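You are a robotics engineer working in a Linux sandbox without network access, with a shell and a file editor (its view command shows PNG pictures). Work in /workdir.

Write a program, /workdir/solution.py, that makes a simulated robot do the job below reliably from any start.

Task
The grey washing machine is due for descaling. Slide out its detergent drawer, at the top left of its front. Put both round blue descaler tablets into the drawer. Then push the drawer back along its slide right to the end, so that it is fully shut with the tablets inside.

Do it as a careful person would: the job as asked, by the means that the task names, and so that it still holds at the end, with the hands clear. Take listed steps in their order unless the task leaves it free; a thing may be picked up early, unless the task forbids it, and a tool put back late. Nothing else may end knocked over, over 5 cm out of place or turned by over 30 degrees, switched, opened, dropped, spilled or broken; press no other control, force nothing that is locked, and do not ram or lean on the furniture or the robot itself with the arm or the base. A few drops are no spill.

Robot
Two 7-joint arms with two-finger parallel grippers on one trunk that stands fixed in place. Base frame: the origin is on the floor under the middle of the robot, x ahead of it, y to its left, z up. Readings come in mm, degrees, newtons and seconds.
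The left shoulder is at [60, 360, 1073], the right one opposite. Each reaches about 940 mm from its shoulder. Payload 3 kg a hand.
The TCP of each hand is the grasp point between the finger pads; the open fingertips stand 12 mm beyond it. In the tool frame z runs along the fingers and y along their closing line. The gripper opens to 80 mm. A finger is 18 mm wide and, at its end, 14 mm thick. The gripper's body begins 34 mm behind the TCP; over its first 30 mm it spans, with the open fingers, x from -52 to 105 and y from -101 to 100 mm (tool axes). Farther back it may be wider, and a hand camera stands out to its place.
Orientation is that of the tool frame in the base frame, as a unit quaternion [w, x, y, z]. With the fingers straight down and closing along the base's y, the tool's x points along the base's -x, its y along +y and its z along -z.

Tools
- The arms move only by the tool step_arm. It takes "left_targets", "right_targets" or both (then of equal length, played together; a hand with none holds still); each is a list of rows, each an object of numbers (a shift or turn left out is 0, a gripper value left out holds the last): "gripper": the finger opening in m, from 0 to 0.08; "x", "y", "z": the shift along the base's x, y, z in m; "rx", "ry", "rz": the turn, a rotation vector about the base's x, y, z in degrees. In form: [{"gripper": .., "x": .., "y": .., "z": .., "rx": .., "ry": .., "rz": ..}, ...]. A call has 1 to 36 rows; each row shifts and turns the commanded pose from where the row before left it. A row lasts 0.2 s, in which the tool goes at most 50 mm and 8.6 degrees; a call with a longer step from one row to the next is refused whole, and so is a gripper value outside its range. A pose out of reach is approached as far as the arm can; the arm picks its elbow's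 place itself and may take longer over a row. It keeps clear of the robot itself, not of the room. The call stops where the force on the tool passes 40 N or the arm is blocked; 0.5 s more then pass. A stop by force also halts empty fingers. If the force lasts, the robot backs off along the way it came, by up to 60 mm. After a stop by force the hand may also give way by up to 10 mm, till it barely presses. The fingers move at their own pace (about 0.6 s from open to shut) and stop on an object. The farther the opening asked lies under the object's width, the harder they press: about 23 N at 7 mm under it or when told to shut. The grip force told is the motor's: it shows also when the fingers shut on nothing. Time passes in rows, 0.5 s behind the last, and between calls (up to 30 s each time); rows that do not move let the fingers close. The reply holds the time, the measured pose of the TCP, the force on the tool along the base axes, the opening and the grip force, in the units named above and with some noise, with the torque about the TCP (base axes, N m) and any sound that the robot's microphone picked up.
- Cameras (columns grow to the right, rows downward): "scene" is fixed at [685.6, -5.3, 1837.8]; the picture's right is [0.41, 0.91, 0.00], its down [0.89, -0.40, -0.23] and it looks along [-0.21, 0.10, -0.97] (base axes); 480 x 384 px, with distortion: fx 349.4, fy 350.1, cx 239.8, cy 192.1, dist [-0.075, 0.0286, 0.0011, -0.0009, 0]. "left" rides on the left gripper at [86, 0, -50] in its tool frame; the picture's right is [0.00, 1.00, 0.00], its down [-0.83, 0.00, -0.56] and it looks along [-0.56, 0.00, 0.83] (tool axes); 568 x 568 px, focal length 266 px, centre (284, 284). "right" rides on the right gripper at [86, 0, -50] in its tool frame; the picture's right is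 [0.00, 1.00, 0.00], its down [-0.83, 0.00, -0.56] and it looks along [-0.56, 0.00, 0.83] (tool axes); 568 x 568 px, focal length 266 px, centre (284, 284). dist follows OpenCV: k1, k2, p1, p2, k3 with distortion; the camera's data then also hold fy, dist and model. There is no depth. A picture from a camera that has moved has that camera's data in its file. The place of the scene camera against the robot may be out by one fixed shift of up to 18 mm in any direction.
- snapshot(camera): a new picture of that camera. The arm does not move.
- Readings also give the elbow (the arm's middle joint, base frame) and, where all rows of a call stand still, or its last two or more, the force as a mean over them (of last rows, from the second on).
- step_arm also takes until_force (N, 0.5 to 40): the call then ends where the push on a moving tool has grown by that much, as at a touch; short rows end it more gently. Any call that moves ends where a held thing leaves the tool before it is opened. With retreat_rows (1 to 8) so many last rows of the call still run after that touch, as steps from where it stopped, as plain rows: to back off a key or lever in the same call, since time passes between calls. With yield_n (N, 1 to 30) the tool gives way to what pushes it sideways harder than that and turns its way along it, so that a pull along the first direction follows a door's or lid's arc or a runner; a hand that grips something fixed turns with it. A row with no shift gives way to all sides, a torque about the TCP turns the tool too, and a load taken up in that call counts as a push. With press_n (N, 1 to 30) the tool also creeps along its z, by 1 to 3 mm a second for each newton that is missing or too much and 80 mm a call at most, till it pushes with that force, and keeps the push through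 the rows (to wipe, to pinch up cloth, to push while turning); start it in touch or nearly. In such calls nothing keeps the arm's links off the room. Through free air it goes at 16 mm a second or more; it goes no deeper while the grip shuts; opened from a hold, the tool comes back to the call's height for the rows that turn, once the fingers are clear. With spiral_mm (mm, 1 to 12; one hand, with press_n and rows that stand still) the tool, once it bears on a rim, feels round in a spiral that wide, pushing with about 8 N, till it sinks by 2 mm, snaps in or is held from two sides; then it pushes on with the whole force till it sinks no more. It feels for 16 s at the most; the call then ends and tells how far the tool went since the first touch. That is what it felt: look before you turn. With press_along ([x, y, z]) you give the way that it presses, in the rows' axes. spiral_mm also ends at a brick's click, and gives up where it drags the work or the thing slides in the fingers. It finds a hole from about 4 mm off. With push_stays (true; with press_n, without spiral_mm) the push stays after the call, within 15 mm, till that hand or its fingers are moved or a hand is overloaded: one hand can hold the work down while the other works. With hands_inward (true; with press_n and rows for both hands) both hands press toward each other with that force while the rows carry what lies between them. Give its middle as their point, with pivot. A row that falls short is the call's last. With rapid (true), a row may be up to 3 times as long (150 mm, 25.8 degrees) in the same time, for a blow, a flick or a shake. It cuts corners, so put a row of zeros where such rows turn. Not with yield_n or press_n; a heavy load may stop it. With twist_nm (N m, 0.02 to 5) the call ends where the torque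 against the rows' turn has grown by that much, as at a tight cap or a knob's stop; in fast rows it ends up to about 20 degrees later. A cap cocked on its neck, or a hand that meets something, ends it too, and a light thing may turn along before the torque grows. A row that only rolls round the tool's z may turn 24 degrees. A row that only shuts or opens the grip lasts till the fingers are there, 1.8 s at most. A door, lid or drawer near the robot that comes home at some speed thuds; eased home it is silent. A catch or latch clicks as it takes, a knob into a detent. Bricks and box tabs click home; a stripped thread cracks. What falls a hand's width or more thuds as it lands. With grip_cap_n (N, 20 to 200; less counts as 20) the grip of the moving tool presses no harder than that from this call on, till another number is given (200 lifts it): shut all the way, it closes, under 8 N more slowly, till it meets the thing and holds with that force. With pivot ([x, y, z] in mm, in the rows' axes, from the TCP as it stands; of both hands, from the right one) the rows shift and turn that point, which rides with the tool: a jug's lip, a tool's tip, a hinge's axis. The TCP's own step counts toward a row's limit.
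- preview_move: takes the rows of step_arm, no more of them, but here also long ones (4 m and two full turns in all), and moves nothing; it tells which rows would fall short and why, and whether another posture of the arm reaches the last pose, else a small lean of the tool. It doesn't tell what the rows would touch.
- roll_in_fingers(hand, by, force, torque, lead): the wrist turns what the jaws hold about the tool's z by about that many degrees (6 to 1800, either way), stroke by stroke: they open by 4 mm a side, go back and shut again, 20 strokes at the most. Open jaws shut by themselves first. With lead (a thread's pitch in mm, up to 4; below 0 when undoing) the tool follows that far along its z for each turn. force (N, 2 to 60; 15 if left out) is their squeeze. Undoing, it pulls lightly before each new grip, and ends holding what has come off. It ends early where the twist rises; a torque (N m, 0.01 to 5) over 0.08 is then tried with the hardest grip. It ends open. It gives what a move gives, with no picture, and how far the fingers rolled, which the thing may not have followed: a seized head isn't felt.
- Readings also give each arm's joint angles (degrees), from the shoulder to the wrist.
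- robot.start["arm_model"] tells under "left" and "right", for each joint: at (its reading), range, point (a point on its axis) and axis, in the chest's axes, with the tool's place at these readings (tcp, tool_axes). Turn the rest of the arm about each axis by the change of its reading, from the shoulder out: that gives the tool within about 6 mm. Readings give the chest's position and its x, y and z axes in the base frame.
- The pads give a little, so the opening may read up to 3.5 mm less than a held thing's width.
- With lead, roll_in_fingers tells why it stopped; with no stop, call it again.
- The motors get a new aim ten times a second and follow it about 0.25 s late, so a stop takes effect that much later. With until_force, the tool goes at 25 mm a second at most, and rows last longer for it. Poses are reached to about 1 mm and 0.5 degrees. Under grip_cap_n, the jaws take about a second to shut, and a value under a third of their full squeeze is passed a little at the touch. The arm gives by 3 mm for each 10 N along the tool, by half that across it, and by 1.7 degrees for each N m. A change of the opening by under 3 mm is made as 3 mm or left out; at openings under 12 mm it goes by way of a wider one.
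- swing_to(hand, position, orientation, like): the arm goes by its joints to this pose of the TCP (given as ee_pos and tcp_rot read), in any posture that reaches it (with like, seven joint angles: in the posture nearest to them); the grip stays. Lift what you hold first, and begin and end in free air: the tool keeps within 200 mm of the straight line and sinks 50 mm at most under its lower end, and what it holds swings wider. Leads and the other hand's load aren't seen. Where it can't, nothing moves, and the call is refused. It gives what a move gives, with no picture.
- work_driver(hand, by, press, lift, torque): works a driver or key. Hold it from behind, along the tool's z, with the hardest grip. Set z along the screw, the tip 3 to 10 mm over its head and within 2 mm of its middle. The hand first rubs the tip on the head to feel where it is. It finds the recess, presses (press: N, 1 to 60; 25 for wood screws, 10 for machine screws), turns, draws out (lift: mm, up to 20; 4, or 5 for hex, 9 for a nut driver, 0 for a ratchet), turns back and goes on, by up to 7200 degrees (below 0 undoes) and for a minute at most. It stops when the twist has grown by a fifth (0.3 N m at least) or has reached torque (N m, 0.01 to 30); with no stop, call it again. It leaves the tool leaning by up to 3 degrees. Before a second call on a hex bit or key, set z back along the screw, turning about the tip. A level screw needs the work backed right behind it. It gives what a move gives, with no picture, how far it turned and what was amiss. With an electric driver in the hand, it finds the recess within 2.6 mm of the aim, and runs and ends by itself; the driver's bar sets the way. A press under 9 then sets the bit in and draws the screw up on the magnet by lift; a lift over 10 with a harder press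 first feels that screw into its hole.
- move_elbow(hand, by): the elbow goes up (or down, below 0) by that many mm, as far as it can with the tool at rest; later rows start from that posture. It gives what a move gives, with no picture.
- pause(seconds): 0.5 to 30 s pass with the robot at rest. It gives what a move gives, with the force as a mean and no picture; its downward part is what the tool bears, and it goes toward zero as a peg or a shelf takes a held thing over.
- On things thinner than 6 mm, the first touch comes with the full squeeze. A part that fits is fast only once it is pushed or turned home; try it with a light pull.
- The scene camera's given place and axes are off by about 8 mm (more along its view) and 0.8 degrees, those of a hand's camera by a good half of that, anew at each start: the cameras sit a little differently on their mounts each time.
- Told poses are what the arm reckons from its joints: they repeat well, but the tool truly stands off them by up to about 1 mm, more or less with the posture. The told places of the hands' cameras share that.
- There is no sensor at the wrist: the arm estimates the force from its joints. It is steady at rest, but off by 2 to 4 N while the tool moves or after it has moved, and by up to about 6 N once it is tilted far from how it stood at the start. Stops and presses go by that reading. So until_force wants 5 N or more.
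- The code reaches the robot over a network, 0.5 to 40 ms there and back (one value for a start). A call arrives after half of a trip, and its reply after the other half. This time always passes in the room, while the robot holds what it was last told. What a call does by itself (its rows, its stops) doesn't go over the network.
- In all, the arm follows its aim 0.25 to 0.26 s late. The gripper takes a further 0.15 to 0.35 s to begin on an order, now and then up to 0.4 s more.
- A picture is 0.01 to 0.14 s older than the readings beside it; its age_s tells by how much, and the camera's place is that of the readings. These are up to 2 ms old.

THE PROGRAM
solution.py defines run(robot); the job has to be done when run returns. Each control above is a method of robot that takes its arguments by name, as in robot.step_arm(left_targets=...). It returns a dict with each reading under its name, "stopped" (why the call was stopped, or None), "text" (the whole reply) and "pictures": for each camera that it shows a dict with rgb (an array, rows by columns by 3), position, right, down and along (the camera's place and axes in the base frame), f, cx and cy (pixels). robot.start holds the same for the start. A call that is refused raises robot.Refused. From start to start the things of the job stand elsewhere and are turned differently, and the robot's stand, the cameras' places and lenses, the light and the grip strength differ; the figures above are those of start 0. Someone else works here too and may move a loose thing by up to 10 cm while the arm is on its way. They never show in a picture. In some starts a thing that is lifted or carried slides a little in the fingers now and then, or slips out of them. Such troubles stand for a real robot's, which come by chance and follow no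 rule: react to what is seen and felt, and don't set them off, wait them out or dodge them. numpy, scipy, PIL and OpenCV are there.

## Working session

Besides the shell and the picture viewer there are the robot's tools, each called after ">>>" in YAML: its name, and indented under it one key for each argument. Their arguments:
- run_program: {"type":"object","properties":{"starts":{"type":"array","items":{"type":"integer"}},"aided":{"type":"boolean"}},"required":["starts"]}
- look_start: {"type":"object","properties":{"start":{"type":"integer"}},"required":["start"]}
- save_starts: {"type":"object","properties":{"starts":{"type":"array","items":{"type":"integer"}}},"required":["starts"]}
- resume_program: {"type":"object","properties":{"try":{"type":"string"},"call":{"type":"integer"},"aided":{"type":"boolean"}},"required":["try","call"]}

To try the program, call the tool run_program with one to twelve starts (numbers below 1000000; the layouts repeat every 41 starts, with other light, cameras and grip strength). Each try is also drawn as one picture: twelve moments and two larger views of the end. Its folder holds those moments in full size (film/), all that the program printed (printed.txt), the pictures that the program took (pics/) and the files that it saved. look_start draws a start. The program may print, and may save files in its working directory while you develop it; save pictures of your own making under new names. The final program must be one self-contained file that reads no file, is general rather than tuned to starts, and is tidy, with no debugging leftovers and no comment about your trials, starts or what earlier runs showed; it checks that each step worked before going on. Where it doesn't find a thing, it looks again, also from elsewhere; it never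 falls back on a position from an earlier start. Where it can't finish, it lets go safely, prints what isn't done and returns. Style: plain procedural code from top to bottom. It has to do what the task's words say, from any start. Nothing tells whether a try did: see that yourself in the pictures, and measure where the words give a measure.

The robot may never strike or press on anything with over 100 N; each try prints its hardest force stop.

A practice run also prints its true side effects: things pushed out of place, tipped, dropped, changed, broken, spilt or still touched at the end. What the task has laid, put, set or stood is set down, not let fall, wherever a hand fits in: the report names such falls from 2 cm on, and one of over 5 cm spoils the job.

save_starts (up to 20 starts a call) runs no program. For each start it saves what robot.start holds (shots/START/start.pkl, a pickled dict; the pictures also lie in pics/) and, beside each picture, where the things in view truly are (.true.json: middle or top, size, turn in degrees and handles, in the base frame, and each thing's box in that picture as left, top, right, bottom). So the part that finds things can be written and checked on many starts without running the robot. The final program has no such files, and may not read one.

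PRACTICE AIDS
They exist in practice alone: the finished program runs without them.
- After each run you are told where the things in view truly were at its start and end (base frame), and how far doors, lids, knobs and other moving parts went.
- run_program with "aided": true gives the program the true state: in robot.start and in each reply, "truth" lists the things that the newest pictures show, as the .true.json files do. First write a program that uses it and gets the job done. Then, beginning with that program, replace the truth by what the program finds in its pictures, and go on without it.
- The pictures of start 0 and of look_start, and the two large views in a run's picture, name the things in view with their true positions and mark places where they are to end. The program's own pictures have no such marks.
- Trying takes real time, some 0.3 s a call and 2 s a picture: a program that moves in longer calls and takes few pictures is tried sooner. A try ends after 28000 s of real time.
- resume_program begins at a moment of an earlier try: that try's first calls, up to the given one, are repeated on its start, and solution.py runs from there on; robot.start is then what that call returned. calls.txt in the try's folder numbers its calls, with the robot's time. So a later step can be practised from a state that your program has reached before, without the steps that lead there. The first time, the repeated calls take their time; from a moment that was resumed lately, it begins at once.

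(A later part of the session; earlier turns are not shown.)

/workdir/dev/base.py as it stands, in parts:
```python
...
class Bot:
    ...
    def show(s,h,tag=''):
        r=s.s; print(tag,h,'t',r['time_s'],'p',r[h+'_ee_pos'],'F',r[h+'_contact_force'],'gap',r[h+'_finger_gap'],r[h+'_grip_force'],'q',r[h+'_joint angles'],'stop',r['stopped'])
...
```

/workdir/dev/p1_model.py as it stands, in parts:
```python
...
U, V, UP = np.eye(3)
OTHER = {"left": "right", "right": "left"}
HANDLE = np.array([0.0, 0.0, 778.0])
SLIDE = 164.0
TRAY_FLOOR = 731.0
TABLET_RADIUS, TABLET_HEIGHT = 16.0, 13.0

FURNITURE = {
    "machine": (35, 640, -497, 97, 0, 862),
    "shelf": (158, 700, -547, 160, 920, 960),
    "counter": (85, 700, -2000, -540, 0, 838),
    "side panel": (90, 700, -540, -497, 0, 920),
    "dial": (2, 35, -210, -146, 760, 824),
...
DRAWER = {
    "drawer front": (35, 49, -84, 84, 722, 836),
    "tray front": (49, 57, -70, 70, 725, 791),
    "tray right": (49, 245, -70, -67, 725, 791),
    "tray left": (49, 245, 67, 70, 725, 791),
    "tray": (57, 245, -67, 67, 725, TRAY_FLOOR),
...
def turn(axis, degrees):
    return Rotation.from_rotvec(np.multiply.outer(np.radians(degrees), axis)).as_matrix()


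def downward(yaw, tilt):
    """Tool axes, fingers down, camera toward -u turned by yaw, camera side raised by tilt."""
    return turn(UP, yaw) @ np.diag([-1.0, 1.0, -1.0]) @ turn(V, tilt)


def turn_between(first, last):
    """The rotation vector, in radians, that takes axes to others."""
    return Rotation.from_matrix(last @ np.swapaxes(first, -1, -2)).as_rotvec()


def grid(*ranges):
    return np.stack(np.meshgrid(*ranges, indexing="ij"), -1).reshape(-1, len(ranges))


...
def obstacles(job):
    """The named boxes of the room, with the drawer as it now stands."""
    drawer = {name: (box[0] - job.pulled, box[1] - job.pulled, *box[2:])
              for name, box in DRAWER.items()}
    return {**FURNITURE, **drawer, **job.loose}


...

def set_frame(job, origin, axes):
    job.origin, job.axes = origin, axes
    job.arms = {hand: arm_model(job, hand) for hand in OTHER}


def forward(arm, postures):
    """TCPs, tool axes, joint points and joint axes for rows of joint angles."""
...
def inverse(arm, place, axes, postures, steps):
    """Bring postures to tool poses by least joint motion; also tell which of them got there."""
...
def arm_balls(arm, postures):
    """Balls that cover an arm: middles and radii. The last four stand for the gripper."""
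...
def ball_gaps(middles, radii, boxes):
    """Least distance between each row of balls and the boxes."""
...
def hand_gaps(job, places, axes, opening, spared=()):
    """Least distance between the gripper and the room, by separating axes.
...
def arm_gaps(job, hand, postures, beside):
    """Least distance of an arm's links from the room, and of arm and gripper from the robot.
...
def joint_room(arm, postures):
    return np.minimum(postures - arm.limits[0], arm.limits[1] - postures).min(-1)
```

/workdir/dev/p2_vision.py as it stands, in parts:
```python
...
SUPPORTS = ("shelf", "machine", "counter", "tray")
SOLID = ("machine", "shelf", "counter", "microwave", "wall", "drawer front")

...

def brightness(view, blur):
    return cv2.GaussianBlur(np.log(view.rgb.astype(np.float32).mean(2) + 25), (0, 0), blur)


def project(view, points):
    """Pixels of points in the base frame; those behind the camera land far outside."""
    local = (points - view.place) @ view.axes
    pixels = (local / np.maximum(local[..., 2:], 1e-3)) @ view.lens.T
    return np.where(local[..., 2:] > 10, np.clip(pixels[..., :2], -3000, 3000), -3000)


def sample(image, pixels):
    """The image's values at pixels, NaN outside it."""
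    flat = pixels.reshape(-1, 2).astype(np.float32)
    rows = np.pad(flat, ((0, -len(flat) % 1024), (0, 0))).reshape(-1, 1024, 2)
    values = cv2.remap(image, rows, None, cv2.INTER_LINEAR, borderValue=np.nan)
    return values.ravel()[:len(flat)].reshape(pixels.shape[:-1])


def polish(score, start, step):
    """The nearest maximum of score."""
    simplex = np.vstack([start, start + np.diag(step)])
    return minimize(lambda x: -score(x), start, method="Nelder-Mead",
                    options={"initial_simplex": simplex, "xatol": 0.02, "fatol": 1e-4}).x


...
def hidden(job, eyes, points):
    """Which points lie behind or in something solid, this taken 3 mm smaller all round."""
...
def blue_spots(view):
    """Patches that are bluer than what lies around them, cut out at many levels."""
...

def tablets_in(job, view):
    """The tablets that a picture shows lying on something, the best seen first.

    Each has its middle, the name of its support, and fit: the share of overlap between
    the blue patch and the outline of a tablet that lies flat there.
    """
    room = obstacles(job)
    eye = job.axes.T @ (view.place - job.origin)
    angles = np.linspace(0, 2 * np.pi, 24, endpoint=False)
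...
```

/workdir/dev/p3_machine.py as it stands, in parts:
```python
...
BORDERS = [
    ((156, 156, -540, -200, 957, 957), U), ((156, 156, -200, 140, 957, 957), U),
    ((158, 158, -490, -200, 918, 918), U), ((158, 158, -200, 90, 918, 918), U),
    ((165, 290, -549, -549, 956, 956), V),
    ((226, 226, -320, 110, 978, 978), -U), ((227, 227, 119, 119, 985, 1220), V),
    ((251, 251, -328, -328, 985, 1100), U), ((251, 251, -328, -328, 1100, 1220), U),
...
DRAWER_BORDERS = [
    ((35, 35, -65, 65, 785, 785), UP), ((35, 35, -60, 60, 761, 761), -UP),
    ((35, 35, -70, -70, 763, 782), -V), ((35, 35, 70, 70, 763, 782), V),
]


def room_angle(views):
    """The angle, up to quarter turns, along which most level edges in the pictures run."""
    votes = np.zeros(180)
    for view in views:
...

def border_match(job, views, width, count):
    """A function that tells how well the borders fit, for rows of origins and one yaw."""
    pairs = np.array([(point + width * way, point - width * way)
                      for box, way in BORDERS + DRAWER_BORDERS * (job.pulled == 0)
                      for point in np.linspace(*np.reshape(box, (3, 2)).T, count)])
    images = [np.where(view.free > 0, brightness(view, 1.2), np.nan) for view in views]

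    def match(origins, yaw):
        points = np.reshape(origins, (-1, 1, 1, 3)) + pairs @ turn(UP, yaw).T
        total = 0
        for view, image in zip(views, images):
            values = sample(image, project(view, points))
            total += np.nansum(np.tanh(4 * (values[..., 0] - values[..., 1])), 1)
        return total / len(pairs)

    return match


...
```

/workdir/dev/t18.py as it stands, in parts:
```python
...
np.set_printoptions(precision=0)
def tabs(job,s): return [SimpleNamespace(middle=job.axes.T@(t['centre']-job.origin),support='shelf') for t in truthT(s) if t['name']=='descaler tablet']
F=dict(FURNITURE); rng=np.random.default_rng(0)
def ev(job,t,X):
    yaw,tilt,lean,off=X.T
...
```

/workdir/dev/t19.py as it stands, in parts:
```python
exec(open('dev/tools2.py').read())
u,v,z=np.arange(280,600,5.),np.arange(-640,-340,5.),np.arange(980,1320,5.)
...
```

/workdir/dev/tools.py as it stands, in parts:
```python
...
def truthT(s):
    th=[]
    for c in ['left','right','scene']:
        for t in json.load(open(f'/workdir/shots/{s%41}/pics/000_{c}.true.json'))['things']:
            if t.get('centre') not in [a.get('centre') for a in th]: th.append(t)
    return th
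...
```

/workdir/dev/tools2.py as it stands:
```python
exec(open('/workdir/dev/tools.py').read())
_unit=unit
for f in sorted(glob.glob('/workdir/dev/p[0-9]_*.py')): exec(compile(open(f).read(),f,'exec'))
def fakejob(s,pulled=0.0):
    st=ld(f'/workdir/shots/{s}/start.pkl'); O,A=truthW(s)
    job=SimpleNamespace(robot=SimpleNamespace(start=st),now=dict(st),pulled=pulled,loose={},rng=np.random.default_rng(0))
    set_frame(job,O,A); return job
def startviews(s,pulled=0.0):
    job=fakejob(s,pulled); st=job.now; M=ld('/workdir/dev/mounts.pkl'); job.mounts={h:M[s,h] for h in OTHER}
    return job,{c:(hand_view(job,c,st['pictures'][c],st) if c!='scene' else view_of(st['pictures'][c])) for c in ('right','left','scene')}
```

View /workdir/v/a.png

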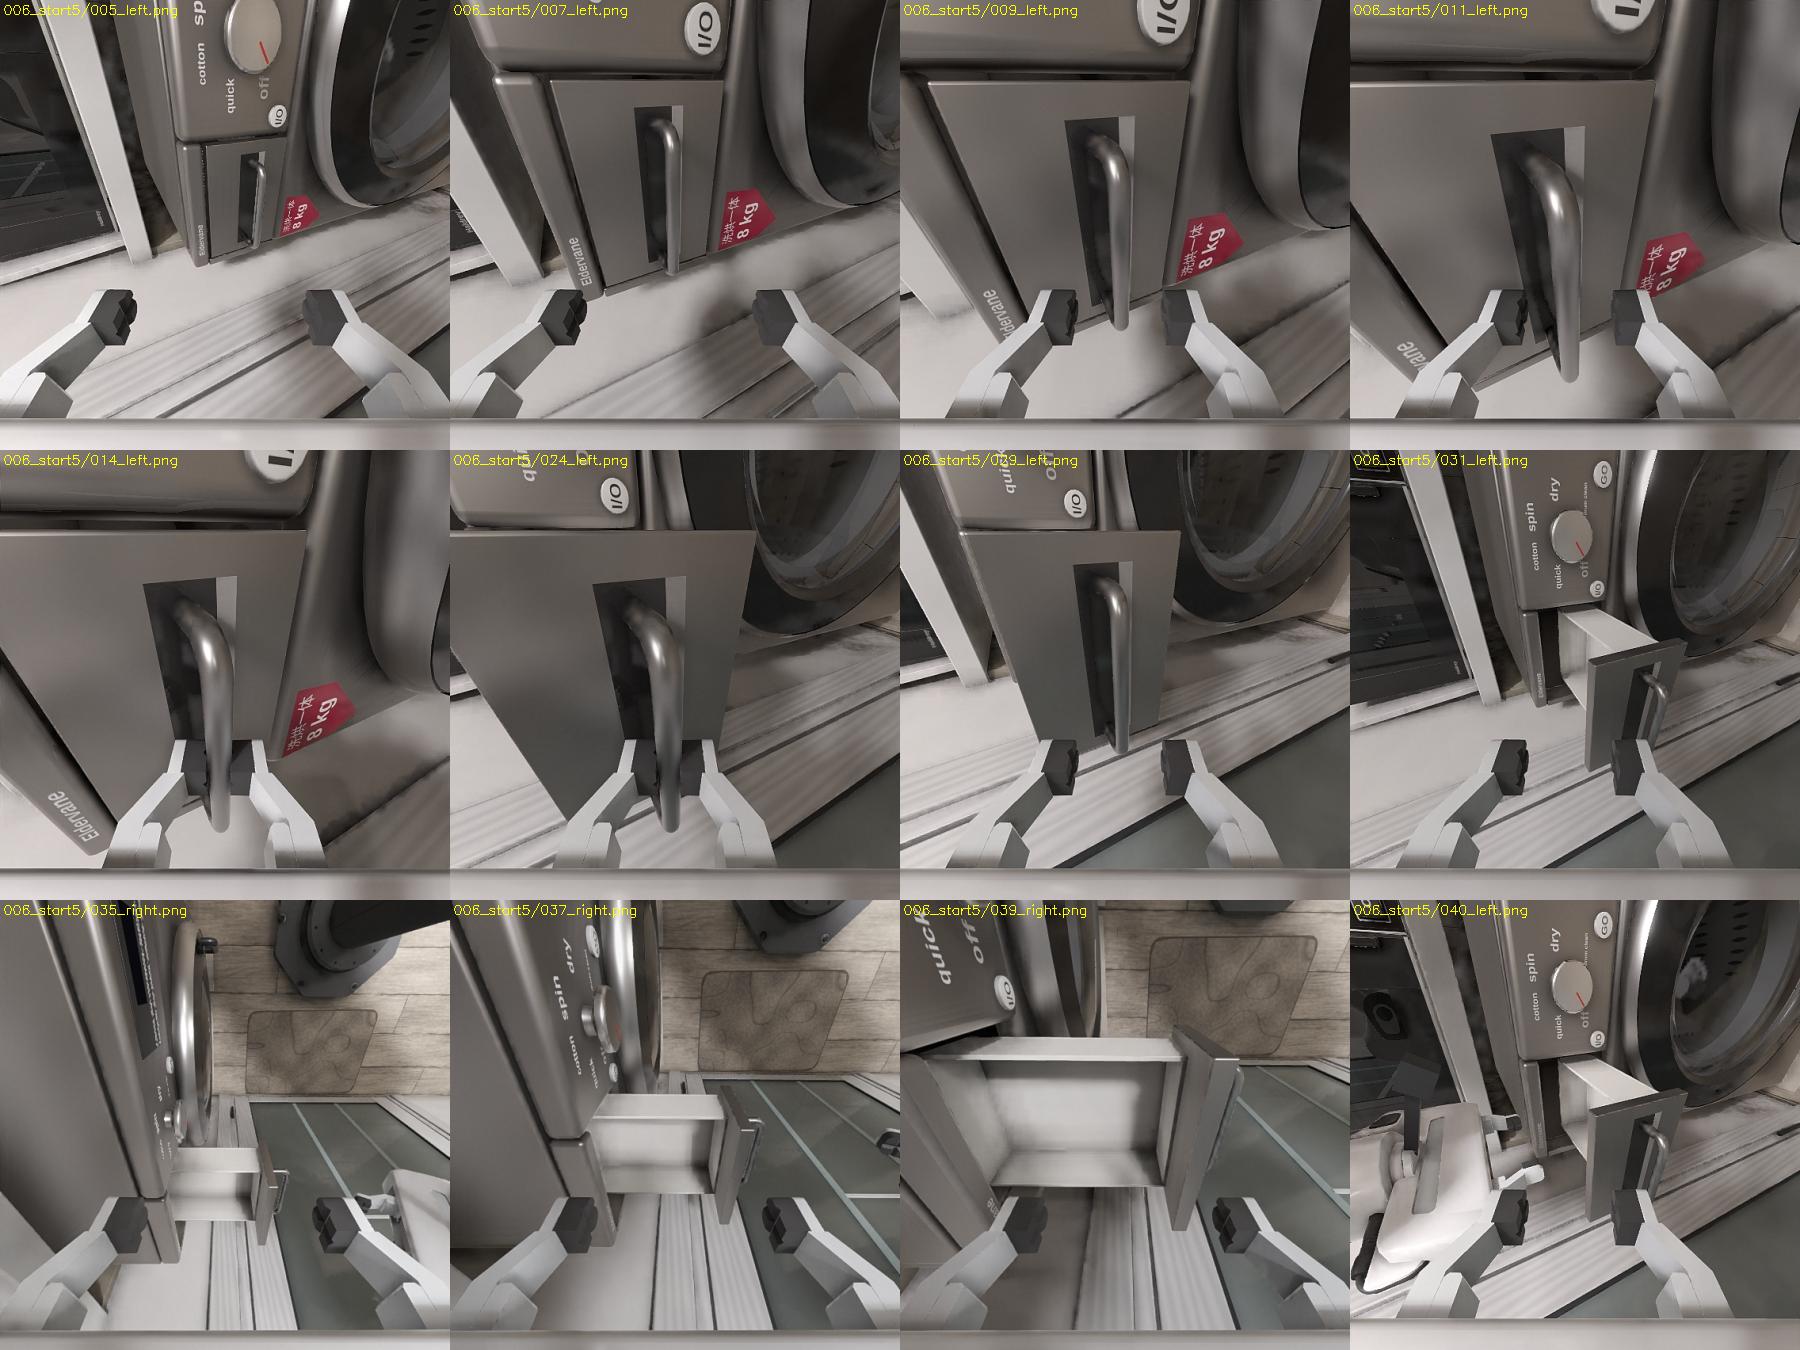

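```bash
cd /workdir/dev && python - <<'EOF'
s=open('p3_machine.py').read()
head=s[:s.index('def border_match')]
head=head.replace('''    ((35, 35, -70, -70, 763, 782), -V), ((35, 35, 70, 70, 763, 782), V),
]
''','''    ((35, 35, -70, -70, 763, 782), -V), ((35, 35, 70, 70, 763, 782), V),
]
TRAY_BORDERS = [
    ((49, 49, -60, 60, 791, 791), U), ((49, 49, -45, 45, 836, 836), U),
    ((57, 57, -60, 60, 791, 791), -U),
]
''')
open('p3_machine.py','w').write(head+'''def border_pairs(borders, width, count):
    """Pairs of points along the borders, one on the bright side and one on the dark."""
    return np.array([(point + width * way, point - width * way) for box, way in borders
                     for point in np.linspace(*np.reshape(box, (3, 2)).T, count)])


def border_match(views, pairs):
    """A function that tells how many pairs fit the pictures, for rows of origins and one yaw."""
    images = [np.where(view.free > 0, brightness(view, 1.2), np.nan) for view in views]

    def match(origins, yaw):
        points = np.reshape(origins, (-1, 1, 1, 3)) + pairs @ turn(UP, yaw).T
        total = 0
        for view, image in zip(views, images):
            values = sample(image, project(view, points))
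            total += np.nansum(np.tanh(4 * (values[..., 0] - values[..., 1])), 1)
        return total

    return match


def best_origin(match, around, yaw, reach, step):
    """The best origin on a grid along the machine's axes: its score, its lead, and itself."""
    shifts = grid(*(np.arange(-side, side + 1, step) for side in reach), [0.0])
    origins = around + shifts @ turn(UP, yaw).T
    scores = np.concatenate([match(origins[i:i + 500], yaw) for i in range(0, len(origins), 500)])
    best = scores.argmax()
    rivals = scores[np.linalg.norm(origins - origins[best], axis=1) > 25]
    return scores[best], scores[best] - rivals.max(initial=0), origins[best]


def machine_in(scene, hand_views):
    """Origin and yaw of the machine's frame, or None if the pictures do not show it clearly."""
    borders = BORDERS + DRAWER_BORDERS
    angle = room_angle([scene] + hand_views)
    rough = border_match([scene] + hand_views, border_pairs(borders, 9, 3))
    fits = {yaw: best_origin(rough, turn(UP, yaw) @ (600, 0, 0), yaw, (500, 1200), 12)
            for yaw in (angle - 90, angle)}
    yaw = max(fits, key=lambda yaw: fits[yaw][0])
    fine = border_match(hand_views, border_pairs(borders, 2.5, 10))
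    score, lead, origin = best_origin(fine, fits[yaw][2], yaw, (25, 100), 2.5)
    return (origin, yaw) if score > 100 and lead > 15 else None


def refine_frame(job, view):
    """Fit the machine's frame to one more picture, together with all the earlier ones."""
    pairs = border_pairs(BORDERS + DRAWER_BORDERS * (job.pulled == 0), 1.5, 12)
    job.matches.append(border_match([view], pairs[~hidden(job, eye_of(job, view), pairs[:, 0])]))
    best = polish(lambda x: sum(match([x[0], x[1], 0], x[2])[0] for match in job.matches),
                  np.append(job.origin[:2], job.yaw), [2, 2, 0.3])
    set_frame(job, np.append(best[:2], 0), best[2])


def drawer_in(job, view):
    """How far the drawer stands out in a picture, or None if that cannot be told."""
    pairs = border_pairs(DRAWER_BORDERS + TRAY_BORDERS, 1.5, 12)
    pairs = pairs[~hidden(job, eye_of(job, view), pairs[:, 0] - job.pulled * U)]
    pulls = np.arange(-4.0, SLIDE + 5)
    scores = border_match([view], pairs)(job.origin - np.outer(pulls, job.axes @ U), job.yaw)
    rival = scores[np.abs(pulls - pulls[scores.argmax()]) > 8].max()
    return pulls[scores.argmax()] if scores.max() > max(10, 1.5 * rival) else None
''')
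s=open('p1_model.py').read()
s=s.replace('''def set_frame(job, origin, axes):
    job.origin, job.axes = origin, axes
''','''def set_frame(job, origin, yaw):
    job.origin, job.yaw, job.axes = origin, yaw, turn(UP, yaw)
''')
s=s.replace('''    return {**FURNITURE, **drawer, **job.loose}
''','''    tablets = {f"tablet {number}": (u, u, v, v, z - TABLET_HEIGHT / 2, z + TABLET_HEIGHT / 2,
                                    TABLET_RADIUS)
               for number, (u, v, z) in enumerate(tablet.middle for tablet in job.tablets)}
    return {**FURNITURE, **drawer, **tablets}


def altered(job, **changes):
    """The job's state as it would be after the changes."""
    return SimpleNamespace(**{**vars(job), **changes})
''')
open('p1_model.py','w').write(s)
s=open('p2_vision.py').read()
s=s.replace('''def brightness(view, blur):''','''def eye_of(job, view):
    return job.axes.T @ (view.place - job.origin)


def brightness(view, blur):''')
i=s.index('def tablets_in')
s=s[:i]+'''def tablets_of(job, view, spot, may_split=True):
    """Read a blue patch as a tablet that lies flat on something and, if it is large, as two.

    Each has its middle, the name of its support, and fit: the share of overlap between
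    the patch and its outline.
    """
    room, eye = obstacles(job), eye_of(job, view)
    pixels = np.argwhere(spot)
    row, column = pixels.mean(0)
    way = job.axes.T @ view.axes @ np.linalg.solve(view.lens, [column, row, 1])
    rim = turn(UP, np.arange(0, 360, 15)) @ (TABLET_RADIUS * U)
    rim = np.vstack([rim + side * TABLET_HEIGHT / 2 * UP for side in (-1, 1)])
    for name in SUPPORTS:
        u0, u1, v0, v1, _, top = room[name]
        reach = (top + TABLET_HEIGHT / 2 - eye[2]) / min(way[2], -1e-6)
        middle = eye + reach * way
        over = reach > 0 and u0 - 8 < middle[0] < u1 and v0 - 8 < middle[1] < v1 + 8
        if not over or hidden(job, eye, middle):
            continue
        outline = project(view, (middle + rim) @ job.axes.T + job.origin)
        shape = cv2.fillConvexPoly(np.zeros(spot.shape, np.uint8), cv2.convexHull(
            (outline * 16).astype(np.int32)), 1, shift=4) > 0
        yield SimpleNamespace(middle=middle, support=name,
                              fit=(shape & spot).sum() / (shape | spot).sum())
        spread, ways = np.linalg.eigh(np.cov(pixels.T))
        if may_split and 1.5 < spot.sum() / (shape.sum() + 1) < 2.3 and spread[1] > 2 * spread[0]:
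            for side in (-1, 1):
                half = np.zeros_like(spot)
                half[tuple(pixels[side * (pixels - (row, column)) @ ways[:, 1] > 0].T)] = True
                yield from tablets_of(job, view, half, may_split=False)
        return


def tablets_in(job, view):
    """The tablets in a picture, the best seen first. In the drawer they need not lie flat."""
    found = [tablet for spot in blue_spots(view) for tablet in tablets_of(job, view, spot)
             if tablet.fit > (0.5 if tablet.support == "tray" else 0.78)]
    tablets = []
    for tablet in sorted(found, key=lambda tablet: -tablet.fit):
        if all(np.linalg.norm(tablet.middle - kept.middle) > 22 for kept in tablets):
            tablets.append(tablet)
    return tablets


def note_tablets(job, view):
    """Take the tablets' places from a picture; keep only those known before that it cannot show."""
    seen = tablets_in(job, view)
    for tablet in job.tablets:
        around = tablet.middle + grid((-20, 20), (-20, 20), (0,))
        shown = sample(view.free.astype(np.float32), project(view, around @ job.axes.T + job.origin))
        in_sight = (shown > 0.9).all() and not hidden(job, eye_of(job, view), around).any()
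        if not in_sight and all(np.linalg.norm(tablet.middle - new.middle) > 26 for new in seen):
            seen.append(tablet)
    job.tablets = seen[:TABLETS]


'''
s=s.replace('SOLID = ("machine", "shelf", "counter", "microwave", "wall", "drawer front")','SOLID = ("machine", "shelf", "counter", "microwave", "wall", "drawer front")')
open('p2_vision.py','w').write(s)
s=open('p1_model.py').read()
s=s.replace("TABLET_RADIUS, TABLET_HEIGHT = 16.0, 13.0","TABLETS, TABLET_RADIUS, TABLET_HEIGHT = 2, 16.0, 13.0")
open('p1_model.py','w').write(s)
s=open('tools2.py').read()
s=s.replace("loose={},","tablets=[],matches=[],").replace("set_frame(job,O,A)","set_frame(job,O,np.degrees(np.arctan2(A[1,0],A[0,0])))")
s+='''def tabs(job,s): return [SimpleNamespace(middle=job.axes.T@(t['centre']-job.origin),support='shelf') for t in truthT(s) if t['name']=='descaler tablet']
def yt(a): return f'y{np.degrees(np.arctan2(-a[0,1],a[1,1])):.0f} t{np.degrees(np.arcsin(a[2,0])):.0f}'
'''
open('tools2.py','w').write(s)
EOF
cat > p4_plan.py <<'EOF'


# ---------------------------------------------------------------- planning

ARM_MARGIN, JOINT_MARGIN, TRAVEL_MARGIN = 15.0, 9.0, 25.0
WORK_ZONE = (-330, 300, -560, 150, 700, 1350)
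CAMERA, CAMERA_LOOK = np.array([86.0, 0.0, -50.0]), np.array([-0.56, 0.0, 0.83])
HANDLE_OPENING, PICK_OPENING, RELEASE_OPENING, FULL_OPENING = 40.0, 50.0, 40.0, 80.0
SHORT_OF_TOUCH = 4.0


def posture_of(job, hand):
    return np.array(job.now[f"{hand}_joint angles"], float)


def clearance(job, hand, postures, beside):
    tcp, tool, _, _ = forward(job.arms[hand], postures)
    return np.minimum(arm_gaps(job, hand, postures, beside),
                      hand_gaps(job, tcp, tool, job.now[f"{hand}_finger_gap"]))


def rest_posture(job, hand):
    """A posture near the upright fold that keeps an arm off the room and out of the work."""
    arm = job.arms[hand]
    fold = np.array([0, -35, 0, 130, 0, 85, 0])
    postures = fold + job.rng.uniform(-1, 1, (1500, 7)) * [150, 25, 30, 25, 20, 30, 70]
    middles, radii = arm_balls(arm, postures)
    aside = ball_gaps(middles[:, 7:], radii[7:], [WORK_ZONE])
    outward = -arm.inward * (middles[:, 7:] @ job.axes.T + job.origin)[..., 1]
    own_side = (outward - radii[7:]).min(1)
    free = clearance(job, hand, postures, posture_of(job, OTHER[hand]))
    merit = (np.minimum(aside, 150) + np.minimum(own_side, 220) + 5 * np.minimum(free, 60)
             - 0.3 * np.abs(postures - fold).sum(1))
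    return postures[np.where(joint_room(arm, postures) > JOINT_MARGIN, merit, -np.inf).argmax()]


def route(job, hand, goals, costs):
    """Postures that lead an arm, straight by its joints, to one of the goals; and its number."""
    arm, start, beside = job.arms[hand], posture_of(job, hand), posture_of(job, OTHER[hand])
    ends = np.vstack([start, goals, job.rests[hand]])
    first, second = ends[job.rng.integers(len(ends), size=(2, 900))]
    first[::3] = start
    vias = first + job.rng.uniform(0, 1, (900, 1)) ** 2 * (second - first)
    vias += job.rng.normal(size=(900, 7)) * job.rng.uniform(4, 35, (900, 1))
    vias = vias[joint_room(arm, vias) > JOINT_MARGIN]
    vias = vias[clearance(job, hand, vias, beside) > TRAVEL_MARGIN + 15][:300]
    nodes = np.vstack([ends, vias])
    gaps = clearance(job, hand, nodes, beside)
    lengths = np.linalg.norm((nodes[:, None] - nodes) * [1.5, 1.5, 1, 1, 0.6, 0.6, 0.4], axis=2)
    weights = 10 + lengths * (1 + lengths / 600)
    sound = set()

    def clear(a, b):
        degrees = np.abs(nodes[b] - nodes[a]).max()
        parts = np.linspace(0, 1, int(degrees / 1.5) + 2)
        wanted = np.minimum(gaps[a] + 0.4 * degrees * parts, gaps[b] + 0.4 * degrees * (1 - parts))
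        postures = nodes[a] + parts[:, None] * (nodes[b] - nodes[a])
        return (clearance(job, hand, postures, beside) >= np.minimum(wanted - 3, TRAVEL_MARGIN)).all()

    for _ in range(400):
        distances, previous = dijkstra(weights, indices=0, return_predecessors=True)
        totals = distances[1:len(goals) + 1] + 10 * np.asarray(costs)
        if not np.isfinite(totals.min()):
            break
        path = [totals.argmin() + 1]
        while path[0]:
            path.insert(0, previous[path[0]])
        for a, b in zip(path, path[1:]):
            if (a, b) not in sound and not clear(a, b):
                weights[a, b] = weights[b, a] = 0
                break
            sound.add((a, b))
        else:
            return nodes[path[1:]], path[-1] - 1
    return None, None


def stop(places, axes, opening, margin, spared=(), pulled=None):
    """One stop of a course: a tool pose for each candidate, and the rules for the way there.

    The gripper keeps the margin from all but the spared boxes; the drawer slides on to pulled.
    """
    return SimpleNamespace(places=places, axes=axes, opening=opening, margin=margin,
                           spared=spared, pulled=pulled)


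def reach_for(job, hand, places, axes, tries):
    """Clear postures for tool poses, from random beginnings; and the pose's number for each."""
    arm = job.arms[hand]
    wrists = places - 215 * axes[:, :, 2]
    which = np.flatnonzero(np.linalg.norm(wrists - arm.points[1], axis=1) < 800)
    if not len(which):
        return which, np.zeros((0, 7))
    which = job.rng.choice(which, tries)
    seeds = job.rng.uniform([-90, -60, -90, 60, -160, 0, -200],
                            [90, 70, 90, 160, 160, 160, 110], (tries, 7))
    seeds[::10] = posture_of(job, hand)
    postures, reached = inverse(arm, places[which], axes[which], seeds, 25)
    good = reached & (joint_room(arm, postures) > JOINT_MARGIN)
    good &= arm_gaps(job, hand, postures, job.rests[OTHER[hand]]) > ARM_MARGIN
    return which[good], postures[good]


def rehearse(job, hand, course, which, postures):
    """Lead postures along their candidates' courses. The cost of each grows with every
    narrow pass, and is infinite where the arm cannot follow or comes too near something."""
    arm, stops = job.arms[hand], list(course.values())
    costs, postures = np.zeros(len(which)), postures.copy()
    for last, goal in zip(stops[:1] + stops, stops):
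        alive = np.flatnonzero(np.isfinite(costs))
        if not len(alive):
            break
        places, axes = last.places[which[alive]], last.axes[which[alive]]
        shifts = goal.places[which[alive]] - places
        turns = turn_between(axes, goal.axes[which[alive]])
        count = int(max(np.linalg.norm(shifts, axis=1).max() / 18,
                        np.degrees(np.linalg.norm(turns, axis=1).max()) / 7)) + 1
        slide = 0 if goal.pulled is None else (goal.pulled - job.pulled) / count
        slack = np.full(len(alive), 15.0)
        for part in np.arange(1, count + 1) / count:
            job = altered(job, pulled=job.pulled + slide)
            on = np.flatnonzero(slack > 0)
            if not len(on):
                break
            place = places[on] + part * shifts[on]
            tool = Rotation.from_rotvec(part * turns[on]).as_matrix() @ axes[on]
            moved, reached = inverse(arm, place, tool, postures[alive[on]], 4)
            smooth = np.abs(moved - postures[alive[on]]).max(1) < 16
            postures[alive[on]] = moved
            slack[on] = np.min([
                np.where(reached & smooth, slack[on], -1), joint_room(arm, moved) - JOINT_MARGIN,
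                arm_gaps(job, hand, moved, job.rests[OTHER[hand]]) - ARM_MARGIN,
                hand_gaps(job, place, tool, goal.opening, goal.spared) - goal.margin], 0)
        costs[alive] += np.where(slack > 0, (15 - slack) ** 2 / 8, np.inf)
    return costs


def plans_for(job, hand, course, costs, tries=2000):
    """The best ways in which a hand can run one of the candidate courses."""
    entry = course["entry"]
    which, postures = reach_for(job, hand, entry.places, entry.axes, tries)
    totals = (costs[which] + 0.03 * np.abs(postures - posture_of(job, hand)).sum(1)
              + rehearse(job, hand, course, which, postures))
    return [SimpleNamespace(hand=hand, posture=postures[i], cost=totals[i], course=course,
                            number=which[i])
            for i in np.argsort(totals)[:8] if np.isfinite(totals[i])]


def pointing(pitch, slant, roll):
    """Tool axes, fingers toward the machine, pitched down and slanted to the left."""
    return turn(V, pitch) @ turn(UP, slant) @ turn(V, 90) @ turn(UP, roll)


def handle_plans(job, hand, pull):
    """Ways to come at the drawer's handle, grip it, draw it out to pull and leave."""
    count = 1000
    pitch, slant = job.rng.uniform(5, 36, count), job.rng.uniform(-40, 48, count)
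    axes = pointing(pitch, slant, job.rng.choice([90, -90], count))
    shut = HANDLE + np.outer(job.rng.uniform(-35, 35, count), V) - 2 * axes[:, :, 2]
    grip, drawn, back = shut - job.pulled * U, shut - pull * U, 45 * axes[:, :, 2]
    course = {"entry": stop(grip - back, axes, HANDLE_OPENING, 15),
              "grip": stop(grip, axes, HANDLE_OPENING, 7, ["handle"]),
              "drawn": stop(drawn, axes, HANDLE_OPENING, 7, ["handle"], pull),
              "exit": stop(drawn - back, axes, HANDLE_OPENING, 7, ["handle"])}
    costs = 0.3 * np.abs(pitch - 20) + 0.5 * np.abs(slant) + 0.2 * np.abs(grip[:, 1])
    return plans_for(job, hand, course, costs)


def slide_plans(job, hand, goal):
    """Ways to slide the open drawer on or back, with shut fingertips against its front plate."""
    count = 2000
    outer, inner, _, _, _, top = DRAWER["drawer front"]
    face, way, pitches = (inner, -U, (85, 110)) if goal > job.pulled else (outer, U, (5, 80))
    pitch, slant = job.rng.uniform(*pitches, count), job.rng.uniform(-40, 40, count)
    axes = pointing(pitch, slant, job.rng.uniform(-180, 180, count))
    corners = grid((-9.5, 9.5), (-14, 14), (12,)) @ axes.transpose(0, 2, 1)
    tips = corners[np.arange(count), (corners @ way).argmax(1)]
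    spots = job.rng.uniform((face, -40, top - 28), (face, 40, top - 12), (count, 3))
    near = spots - tips - SHORT_OF_TOUCH * way
    first, last = near - job.pulled * U, near - goal * U
    gap, back = 12 * way, 45 * axes[:, :, 2]
    plate = ["drawer front"]
    course = {"entry": stop(first - gap - back, axes, 0, 15),
              "before": stop(first - gap, axes, 0, 4),
              "near": stop(first, axes, 0, 2),
              "slid": stop(last, axes, 0, 2, plate, goal),
              "off": stop(last - gap, axes, 0, 2, plate),
              "exit": stop(last - gap - back, axes, 0, 4, plate)}
    costs = 0.3 * np.abs(slant) + 0.2 * np.abs(spots[:, 1]) - 20 * axes[:, :, 2] @ way
    return plans_for(job, hand, course, costs)


def look_plans(job, hand, target):
    """Ways to hold a hand's camera so that it shows the target and what lies around it."""
    count = 600
    axes = downward(job.rng.uniform(-180, 180, count), job.rng.uniform(-40, 40, count))
    distance = job.rng.uniform(200, 380, count)
    sight = (axes @ turn(V, job.rng.uniform(0, 20, count))) @ CAMERA_LOOK
    eyes = target - distance[:, None] * sight
    around = target + grid((-20, 20), (-40, 40), (0,))
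    seen = ~hidden(job, eyes[:, None], around).any(1) & (sight[:, 2] < -0.7)
    course = {"entry": stop((eyes - axes @ CAMERA)[seen], axes[seen], FULL_OPENING, TRAVEL_MARGIN)}
    return plans_for(job, hand, course, 0.05 * distance[seen], tries=600)


def poses(places, yaws, tilts, costs, keep):
    """Candidate poses for the fingers, given as for downward, with their costs."""
    return SimpleNamespace(places=places[keep], yaws=yaws[keep], tilts=tilts[keep], costs=costs[keep])


def within_reach(job, hand, candidates, count):
    """So many draws from those candidate poses that the hand can take, or None."""
    axes = downward(candidates.yaws, candidates.tilts) if len(candidates.yaws) else np.zeros((0, 3, 3))
    which, _ = reach_for(job, hand, candidates.places, axes, 1500)
    return poses(*vars(candidates).values(), job.rng.choice(which, count)) if len(which) else None


def grasps(job, tablet):
    """Poses in which the fingers fit around a tablet, their tips just clear of its support."""
    count = 4000
    yaw, tilt = job.rng.uniform(-180, 180, count), job.rng.uniform(-48, 48, count)
    axes = downward(yaw, tilt)
    sine, cosine = np.sin(np.radians(tilt)), np.cos(np.radians(tilt))
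    pinch = np.column_stack([-7 * sine, np.zeros(count), np.full(count, 9.0)])
    places = tablet.middle - (axes @ pinch[..., None])[..., 0]
    places[:, 2] = tablet.middle[2] - TABLET_HEIGHT / 2 + 3 + 12 * cosine + 9 * np.abs(sine)
    gaps = hand_gaps(job, places, axes, PICK_OPENING, [tablet.support])
    return poses(places, yaw, tilt, 0.3 * np.abs(tilt), gaps > 7)


def releases(job):
    """Poses in which the fingers get deep into the open drawer, beside what lies in it."""
    count = 2000
    places = job.rng.uniform((82, -24, 782), (165, 24, 782), (count, 3)) - job.pulled * U
    yaw = job.rng.uniform(-35, 35, count) + job.rng.choice([0, 0, 180], count)
    tilt = job.rng.uniform(-15, 42, count)
    axes = downward(yaw, tilt)
    fit = hand_gaps(job, places, axes, RELEASE_OPENING + 2) > 3.5
    sinking = np.flatnonzero(fit)
    while len(sinking):
        gaps = hand_gaps(job, places[sinking] - 2 * UP, axes[sinking], RELEASE_OPENING + 2)
        sinking = sinking[gaps > 3.5]
        places[sinking] -= 2 * UP
    costs = 4 * (places[:, 2] - 760)
    for tablet in job.tablets:
        apart = np.linalg.norm((places + 9 * axes[:, :, 2] - tablet.middle)[:, :2], axis=1)
        costs += 5 * np.maximum(40 - apart, 0)
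    return poses(places, yaw, tilt, costs, fit)


def approach(job, hand, places, axes, opening, support):
    """The first stops of a course that comes down on a tablet from the open side."""
    hover = places - 14 * axes[:, :, 2] + 14 * UP
    retreat = job.rng.uniform((-110, -40, 0), (0, 30, 50), (len(places), 3))
    return {"entry": stop(hover + retreat, axes, opening, 15),
            "hover": stop(hover, axes, opening, 6),
            "touch": stop(places, axes, opening, 6, [support])}


def carry_plans(job, hand, tablet, picks, drops):
    """Ways to take a tablet and bring it, over the shelf and the machine's top, to a drop.

    Without drops it is laid on the machine's top, nearer to the drawer.
    """
    count = 3000
    pick = within_reach(job, hand, picks, count)
    if pick and not drops:
        height = FURNITURE["machine"][5] + TABLET_HEIGHT / 2 + pick.places[:, 2] - tablet.middle[2]
        places = job.rng.uniform((88, -300, 0), (100, -90, 0), (count, 3)) + np.outer(height, UP)
        costs = 0.1 * np.abs(places[:, 1] + 170)
        drop = poses(places, job.rng.uniform(-180, 180, count), pick.tilts, costs, slice(None))
    else:
        drop = pick and within_reach(job, hand, drops, count)
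    if not drop:
        return []
    swing = (drop.yaws - pick.yaws + 180) % 360 - 180
    swing -= 360 * np.sign(swing) * (np.abs(swing) + job.rng.uniform(0, 200, count) > 290)
    parts = np.sort(job.rng.uniform(-0.3, 1.3, (2, count)).clip(0, 1), 0)
    axes, out_axes, middle_axes, last_axes = (
        downward(pick.yaws + part * swing, pick.tilts + part * (drop.tilts - pick.tilts))
        for part in (0, 0.5 * parts[0], parts[1].clip(0.35, 0.65), 1))
    course = approach(job, hand, pick.places, axes, PICK_OPENING, tablet.support)
    lifted, entry = course["hover"].places, course["entry"].places
    clear = np.column_stack([np.maximum(entry[:, 0], 70), np.maximum(entry[:, 1], -520), entry[:, 2]])
    out = np.column_stack([job.rng.uniform(55, 105, count), np.maximum(clear[:, 1], -470),
                           np.maximum(lifted[:, 2], 900) + job.rng.uniform(0, 20, count)])
    over = np.column_stack([job.rng.uniform(55, 95, count), drop.places[:, 1],
                            job.rng.uniform(900, 960, count)])
    above = np.column_stack([drop.places[:, :2], over[:, 2]])
    width = 2 * TABLET_RADIUS
    course.update(lifted=stop(lifted, axes, width, 6, [tablet.support]),
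                  clear=stop(clear, axes, width, 6),
                  out=stop(out, out_axes, width, 10),
                  middle=stop((out + over) / 2, middle_axes, width, 12),
                  over=stop(over, last_axes, width, 12),
                  above=stop(above, last_axes, width, 10),
                  low=stop(drop.places, last_axes, RELEASE_OPENING + 2, 3, [] if drops else ["machine"]))
    costs = pick.costs + drop.costs + 0.05 * np.abs(swing) + 0.1 * (over[:, 2] + clear[:, 2] - 1800)
    return plans_for(job, hand, course, costs)


def drag_plans(job, hand, tablet):
    """Ways to set one fingertip on a hemmed-in tablet and draw it to the open part of the shelf."""
    count = 6000
    tilt = job.rng.uniform(-45, 45, count)
    axes = downward(job.rng.uniform(-180, 180, count), tilt)
    tips = np.column_stack([-9 * np.sign(tilt), job.rng.choice([-1, 1], count) * (FULL_OPENING / 2 + 6),
                            np.full(count, 12.0)])
    places = tablet.middle + TABLET_HEIGHT / 2 * UP - (axes @ tips[..., None])[..., 0]
    shifts = job.rng.uniform((190, -480, 0), (210, -385, 0), (count, 3)) - tablet.middle * (1, 1, 0)
    keep = hand_gaps(job, places, axes, FULL_OPENING, [tablet.support]) > 7
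    for other in job.tablets:
        way = tablet.middle + np.linspace(0.2, 1, 9)[:, None, None] * shifts
        keep &= np.linalg.norm(way - other.middle, axis=2).min(0) > 2 * TABLET_RADIUS + 4
    places, axes, shifts = places[keep], axes[keep], shifts[keep]
    course = approach(job, hand, places, axes, FULL_OPENING, tablet.support)
    course.update(drawn=stop(places + shifts, axes, FULL_OPENING, 6, [tablet.support]),
                  exit=stop(places + shifts + 35 * UP, axes, FULL_OPENING, 6, [tablet.support]))
    return plans_for(job, hand, course, 0.3 * np.abs(tilt[keep]) + 0.2 * np.linalg.norm(shifts, axis=1))
EOF
cd .. && cat > dev/t17.py <<'EOF'
exec(open('dev/tools2.py').read())
import sys
np.set_printoptions(precision=0)
def d(P,last='low'):
    if not P: return '-'
    p=P[0]; c=p.course; n=p.number
    return f'{len(P)}/{p.cost:.0f} {yt(c["entry"].axes[n])}>{yt(c[last].axes[n])} z{c[last].places[n][2]:.0f}'
for s in (map(int,sys.argv[1:]) if sys.argv[1:] else range(41)):
    job=fakejob(s,160); t0=time.time()
    job.rests={h:rest_posture(job,h) for h in OTHER}
    line=f'{s} L{job.arms["left"].points[1][:2]} '
    R=releases(job); T=sorted(tabs(job,s),key=lambda t:t.middle[0])
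    for i,t in enumerate(T):
        job.tablets=T[i+1:]; G=grasps(job,t); line+=f'\n   {t.middle[:2]} n{len(G.yaws)}'
        P={h:carry_plans(job,h,t,G,R) for h in OTHER}
        line+=''.join(f' | {h} {d(P[h])}' for h in P)
        if not P['left'] and not P['right']:
            Q=carry_plans(job,'right',t,G,None); line+=' | relay '+d(Q)
            if Q:
                t2=SimpleNamespace(middle=np.append(Q[0].course['low'].places[Q[0].number][:2],868.5),support='machine'); G2=grasps(job,t2)
                line+=f' at {t2.middle[:2]}'+''.join(f' {h} {d(carry_plans(job,h,t2,G2,R))}' for h in OTHER)
            else: line+=' | drag '+''.join(f' {h} {d(drag_plans(job,h,t),"exit")}' for h in OTHER)
    print(line,round(time.time()-t0,1),flush=True)
EOF
export OMP_NUM_THREADS=1 OPENBLAS_NUM_THREADS=1; (timeout 550 python dev/t17.py 0 2 5 8 10 11 14 16 20 21 > /tmp/a.txt 2>&1 &  timeout 550 python dev/t17.py 25 26 27 31 32 33 34 35 36 39 > /tmp/b.txt 2>&1; wait); cat /tmp/a.txt /tmp/b.txt
```

```text
0 L[-452.  -20.] 
   [ 219. -511.] n1335 | left 8/73 y-57 t-16>y-0 t7 z764 | right -
   [ 254. -412.] n35 | left 8/112 y-158 t45>y-0 t7 z764 | right - 27.5
2 L[-452.  -20.] 
   [ 180. -478.] n3135 | left 8/71 y-31 t-9>y-5 t13 z766 | right -
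   [ 277. -427.] n10 | left - | right - | relay 8/101 y-51 t-5>y3 t-5 z878 at [  89. -190.] left 8/60 y-26 t-14>y-11 t8 z764 right - 31.8
5 L[-674. -233.] 
   [ 240. -457.] n770 | left - | right 8/84 y12 t1>y-11 t8 z764
   [ 260. -395.] n6 | left - | right - | relay - | drag  left - right 8/16 y111 t3>y111 t3 z1020 8.8
8 L[-674. -433.] 
   [ 257. -354.] n0 | left - | right - | relay - | drag  left - right 8/67 y101 t-31>y101 t-31 z1022
   [ 267. -417.] n32 | left - | right - | relay - | drag  left - right 8/20 y-36 t2>y-36 t2 z1020 5.6
10 L[-624. -383.] 
   [ 253. -472.] n467 | left 8/99 y3 t-33>y16 t4 z768 | right -
   [ 275. -401.] n12 | left - | right - | relay - | drag  left 8/67 y176 t45>y176 t45 z1022 right 8/19 y107 t-0>y107 t-0 z1020 9.7
11 L[-675. -533.] 
   [ 171. -376.] n1272 | left - | right - | relay 8/39 y22 t-30>y21 t-30 z880 at [  92. -264.] left - right -
   [ 221. -535.] n1246 | left - | right - | relay 8/40 y-14 t-13>y17 t-13 z879 at [  95. -291.] left - right - 35.9
14 L[-674. -333.] 
   [ 240. -380.] n135 | left 8/159 y19 t-46>y-4 t-5 z776 | right -
   [ 255. -488.] n405 | left - | right - | relay 8/29 y-2 t-18>y-3 t-18 z879 at [  90. -176.] left 8/106 y-3 t-7>y-9 t-4 z776 right - 18.9
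16 L[-624. -383.] 
   [ 208. -499.] n1709 | left 8/88 y-36 t-30>y-3 t5 z768 | right -
   [ 264. -411.] n30 | left - | right - | relay 5/123 y110 t4>y2 t4 z878 at [  92. -139.] left 8/80 y-21 t-22>y2 t3 z768 right - 19.7
20 L[-724. -484.] 
   [ 181. -533.] n2689 | left - | right - | relay 8/38 y171 t36>y-155 t36 z880 at [  97. -202.] left - right -
   [ 206. -385.] n763 | left - | right - | relay 8/35 y61 t-13>y16 t-13 z879 at [  96. -265.] left - right - 32.4
21 L[-675. -533.] 
   [ 187. -412.] n1608 | left - | right - | relay 8/44 y22 t-30>y30 t-30 z880 at [  90. -227.] left - right -
   [ 245. -450.] n698 | left - | right - | relay 8/42 y6 t-18>y17 t-18 z879 at [  95. -291.] left - right - 34.5
25 L[-674. -233.] 
   [ 183. -506.] n2503 | left 8/90 y-8 t-38>y5 t6 z766 | right 8/72 y-7 t-1>y-5 t13 z766
   [ 265. -392.] n0 | left - | right - | relay - | drag  left - right 8/20 y107 t-4>y107 t-4 z1020 17.2
26 L[-674. -232.] 
   [ 228. -531.] n1010 | left - | right 8/76 y-31 t1>y4 t8 z764
   [ 264. -351.] n0 | left - | right - | relay - | drag  left - right 8/99 y91 t-35>y91 t-35 z1022 9.0
27 L[-675. -533.] 
   [ 233. -447.] n944 | left - | right - | relay 8/54 y-171 t32>y-177 t32 z880 at [  95. -272.] left - right -
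   [ 242. -519.] n668 | left - | right - | relay 8/50 y2 t-37>y33 t-37 z880 at [  88. -254.] left - right - 35.7
31 L[-624. -483.] 
   [ 201. -489.] n2029 | left 8/145 y1 t-13>y-167 t28 z782 | right -
   [ 262. -444.] n262 | left 2/167 y4 t-31>y162 t32 z778 | right - 12.5
32 L[-402.  -70.] 
   [ 183. -523.] n2317 | left 8/76 y-22 t-15>y-11 t8 z764 | right -
   [ 185. -414.] n1758 | left 8/75 y59 t-4>y4 t8 z764 | right - 17.0
33 L[-674. -433.] 
   [ 225. -516.] n1136 | left 8/151 y5 t-43>y162 t32 z778 | right -
   [ 236. -348.] n0 | left - | right - | relay - | drag  left - right - 7.2
34 L[-624. -233.] 
   [ 206. -385.] n743 | left 8/71 y17 t-21>y7 t8 z764 | right 8/81 y41 t-12>y-11 t8 z764
   [ 284. -428.] n0 | left - | right - | relay - | drag  left 5/85 y155 t43>y155 t43 z1022 right 8/27 y-40 t-8>y-40 t-8 z1021 16.8
35 L[-724. -484.] 
   [ 179. -525.] n2865 | left - | right - | relay 8/36 y44 t-33>y18 t-33 z880 at [  90. -213.] left - right -
   [ 194. -410.] n1538 | left - | right - | relay 8/34 y44 t-21>y-3 t-21 z879 at [  99. -249.] left - right - 38.1
36 L[-624. -133.] 
   [ 197. -399.] n1240 | left 8/70 y8 t-31>y-11 t8 z764 | right 8/108 y26 t0>y4 t8 z764
   [ 281. -416.] n4 | left - | right - | relay - | drag  left - right 8/50 y119 t9>y119 t9 z1021 13.3
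39 L[-624. -383.] 
   [ 246. -462.] n694 | left 8/90 y15 t-29>y-3 t5 z768 | right -
   [ 288. -400.] n1 | left - | right - | relay - | drag  left - right 8/34 y-50 t-3>y-50 t-3 z1020 10.2
```

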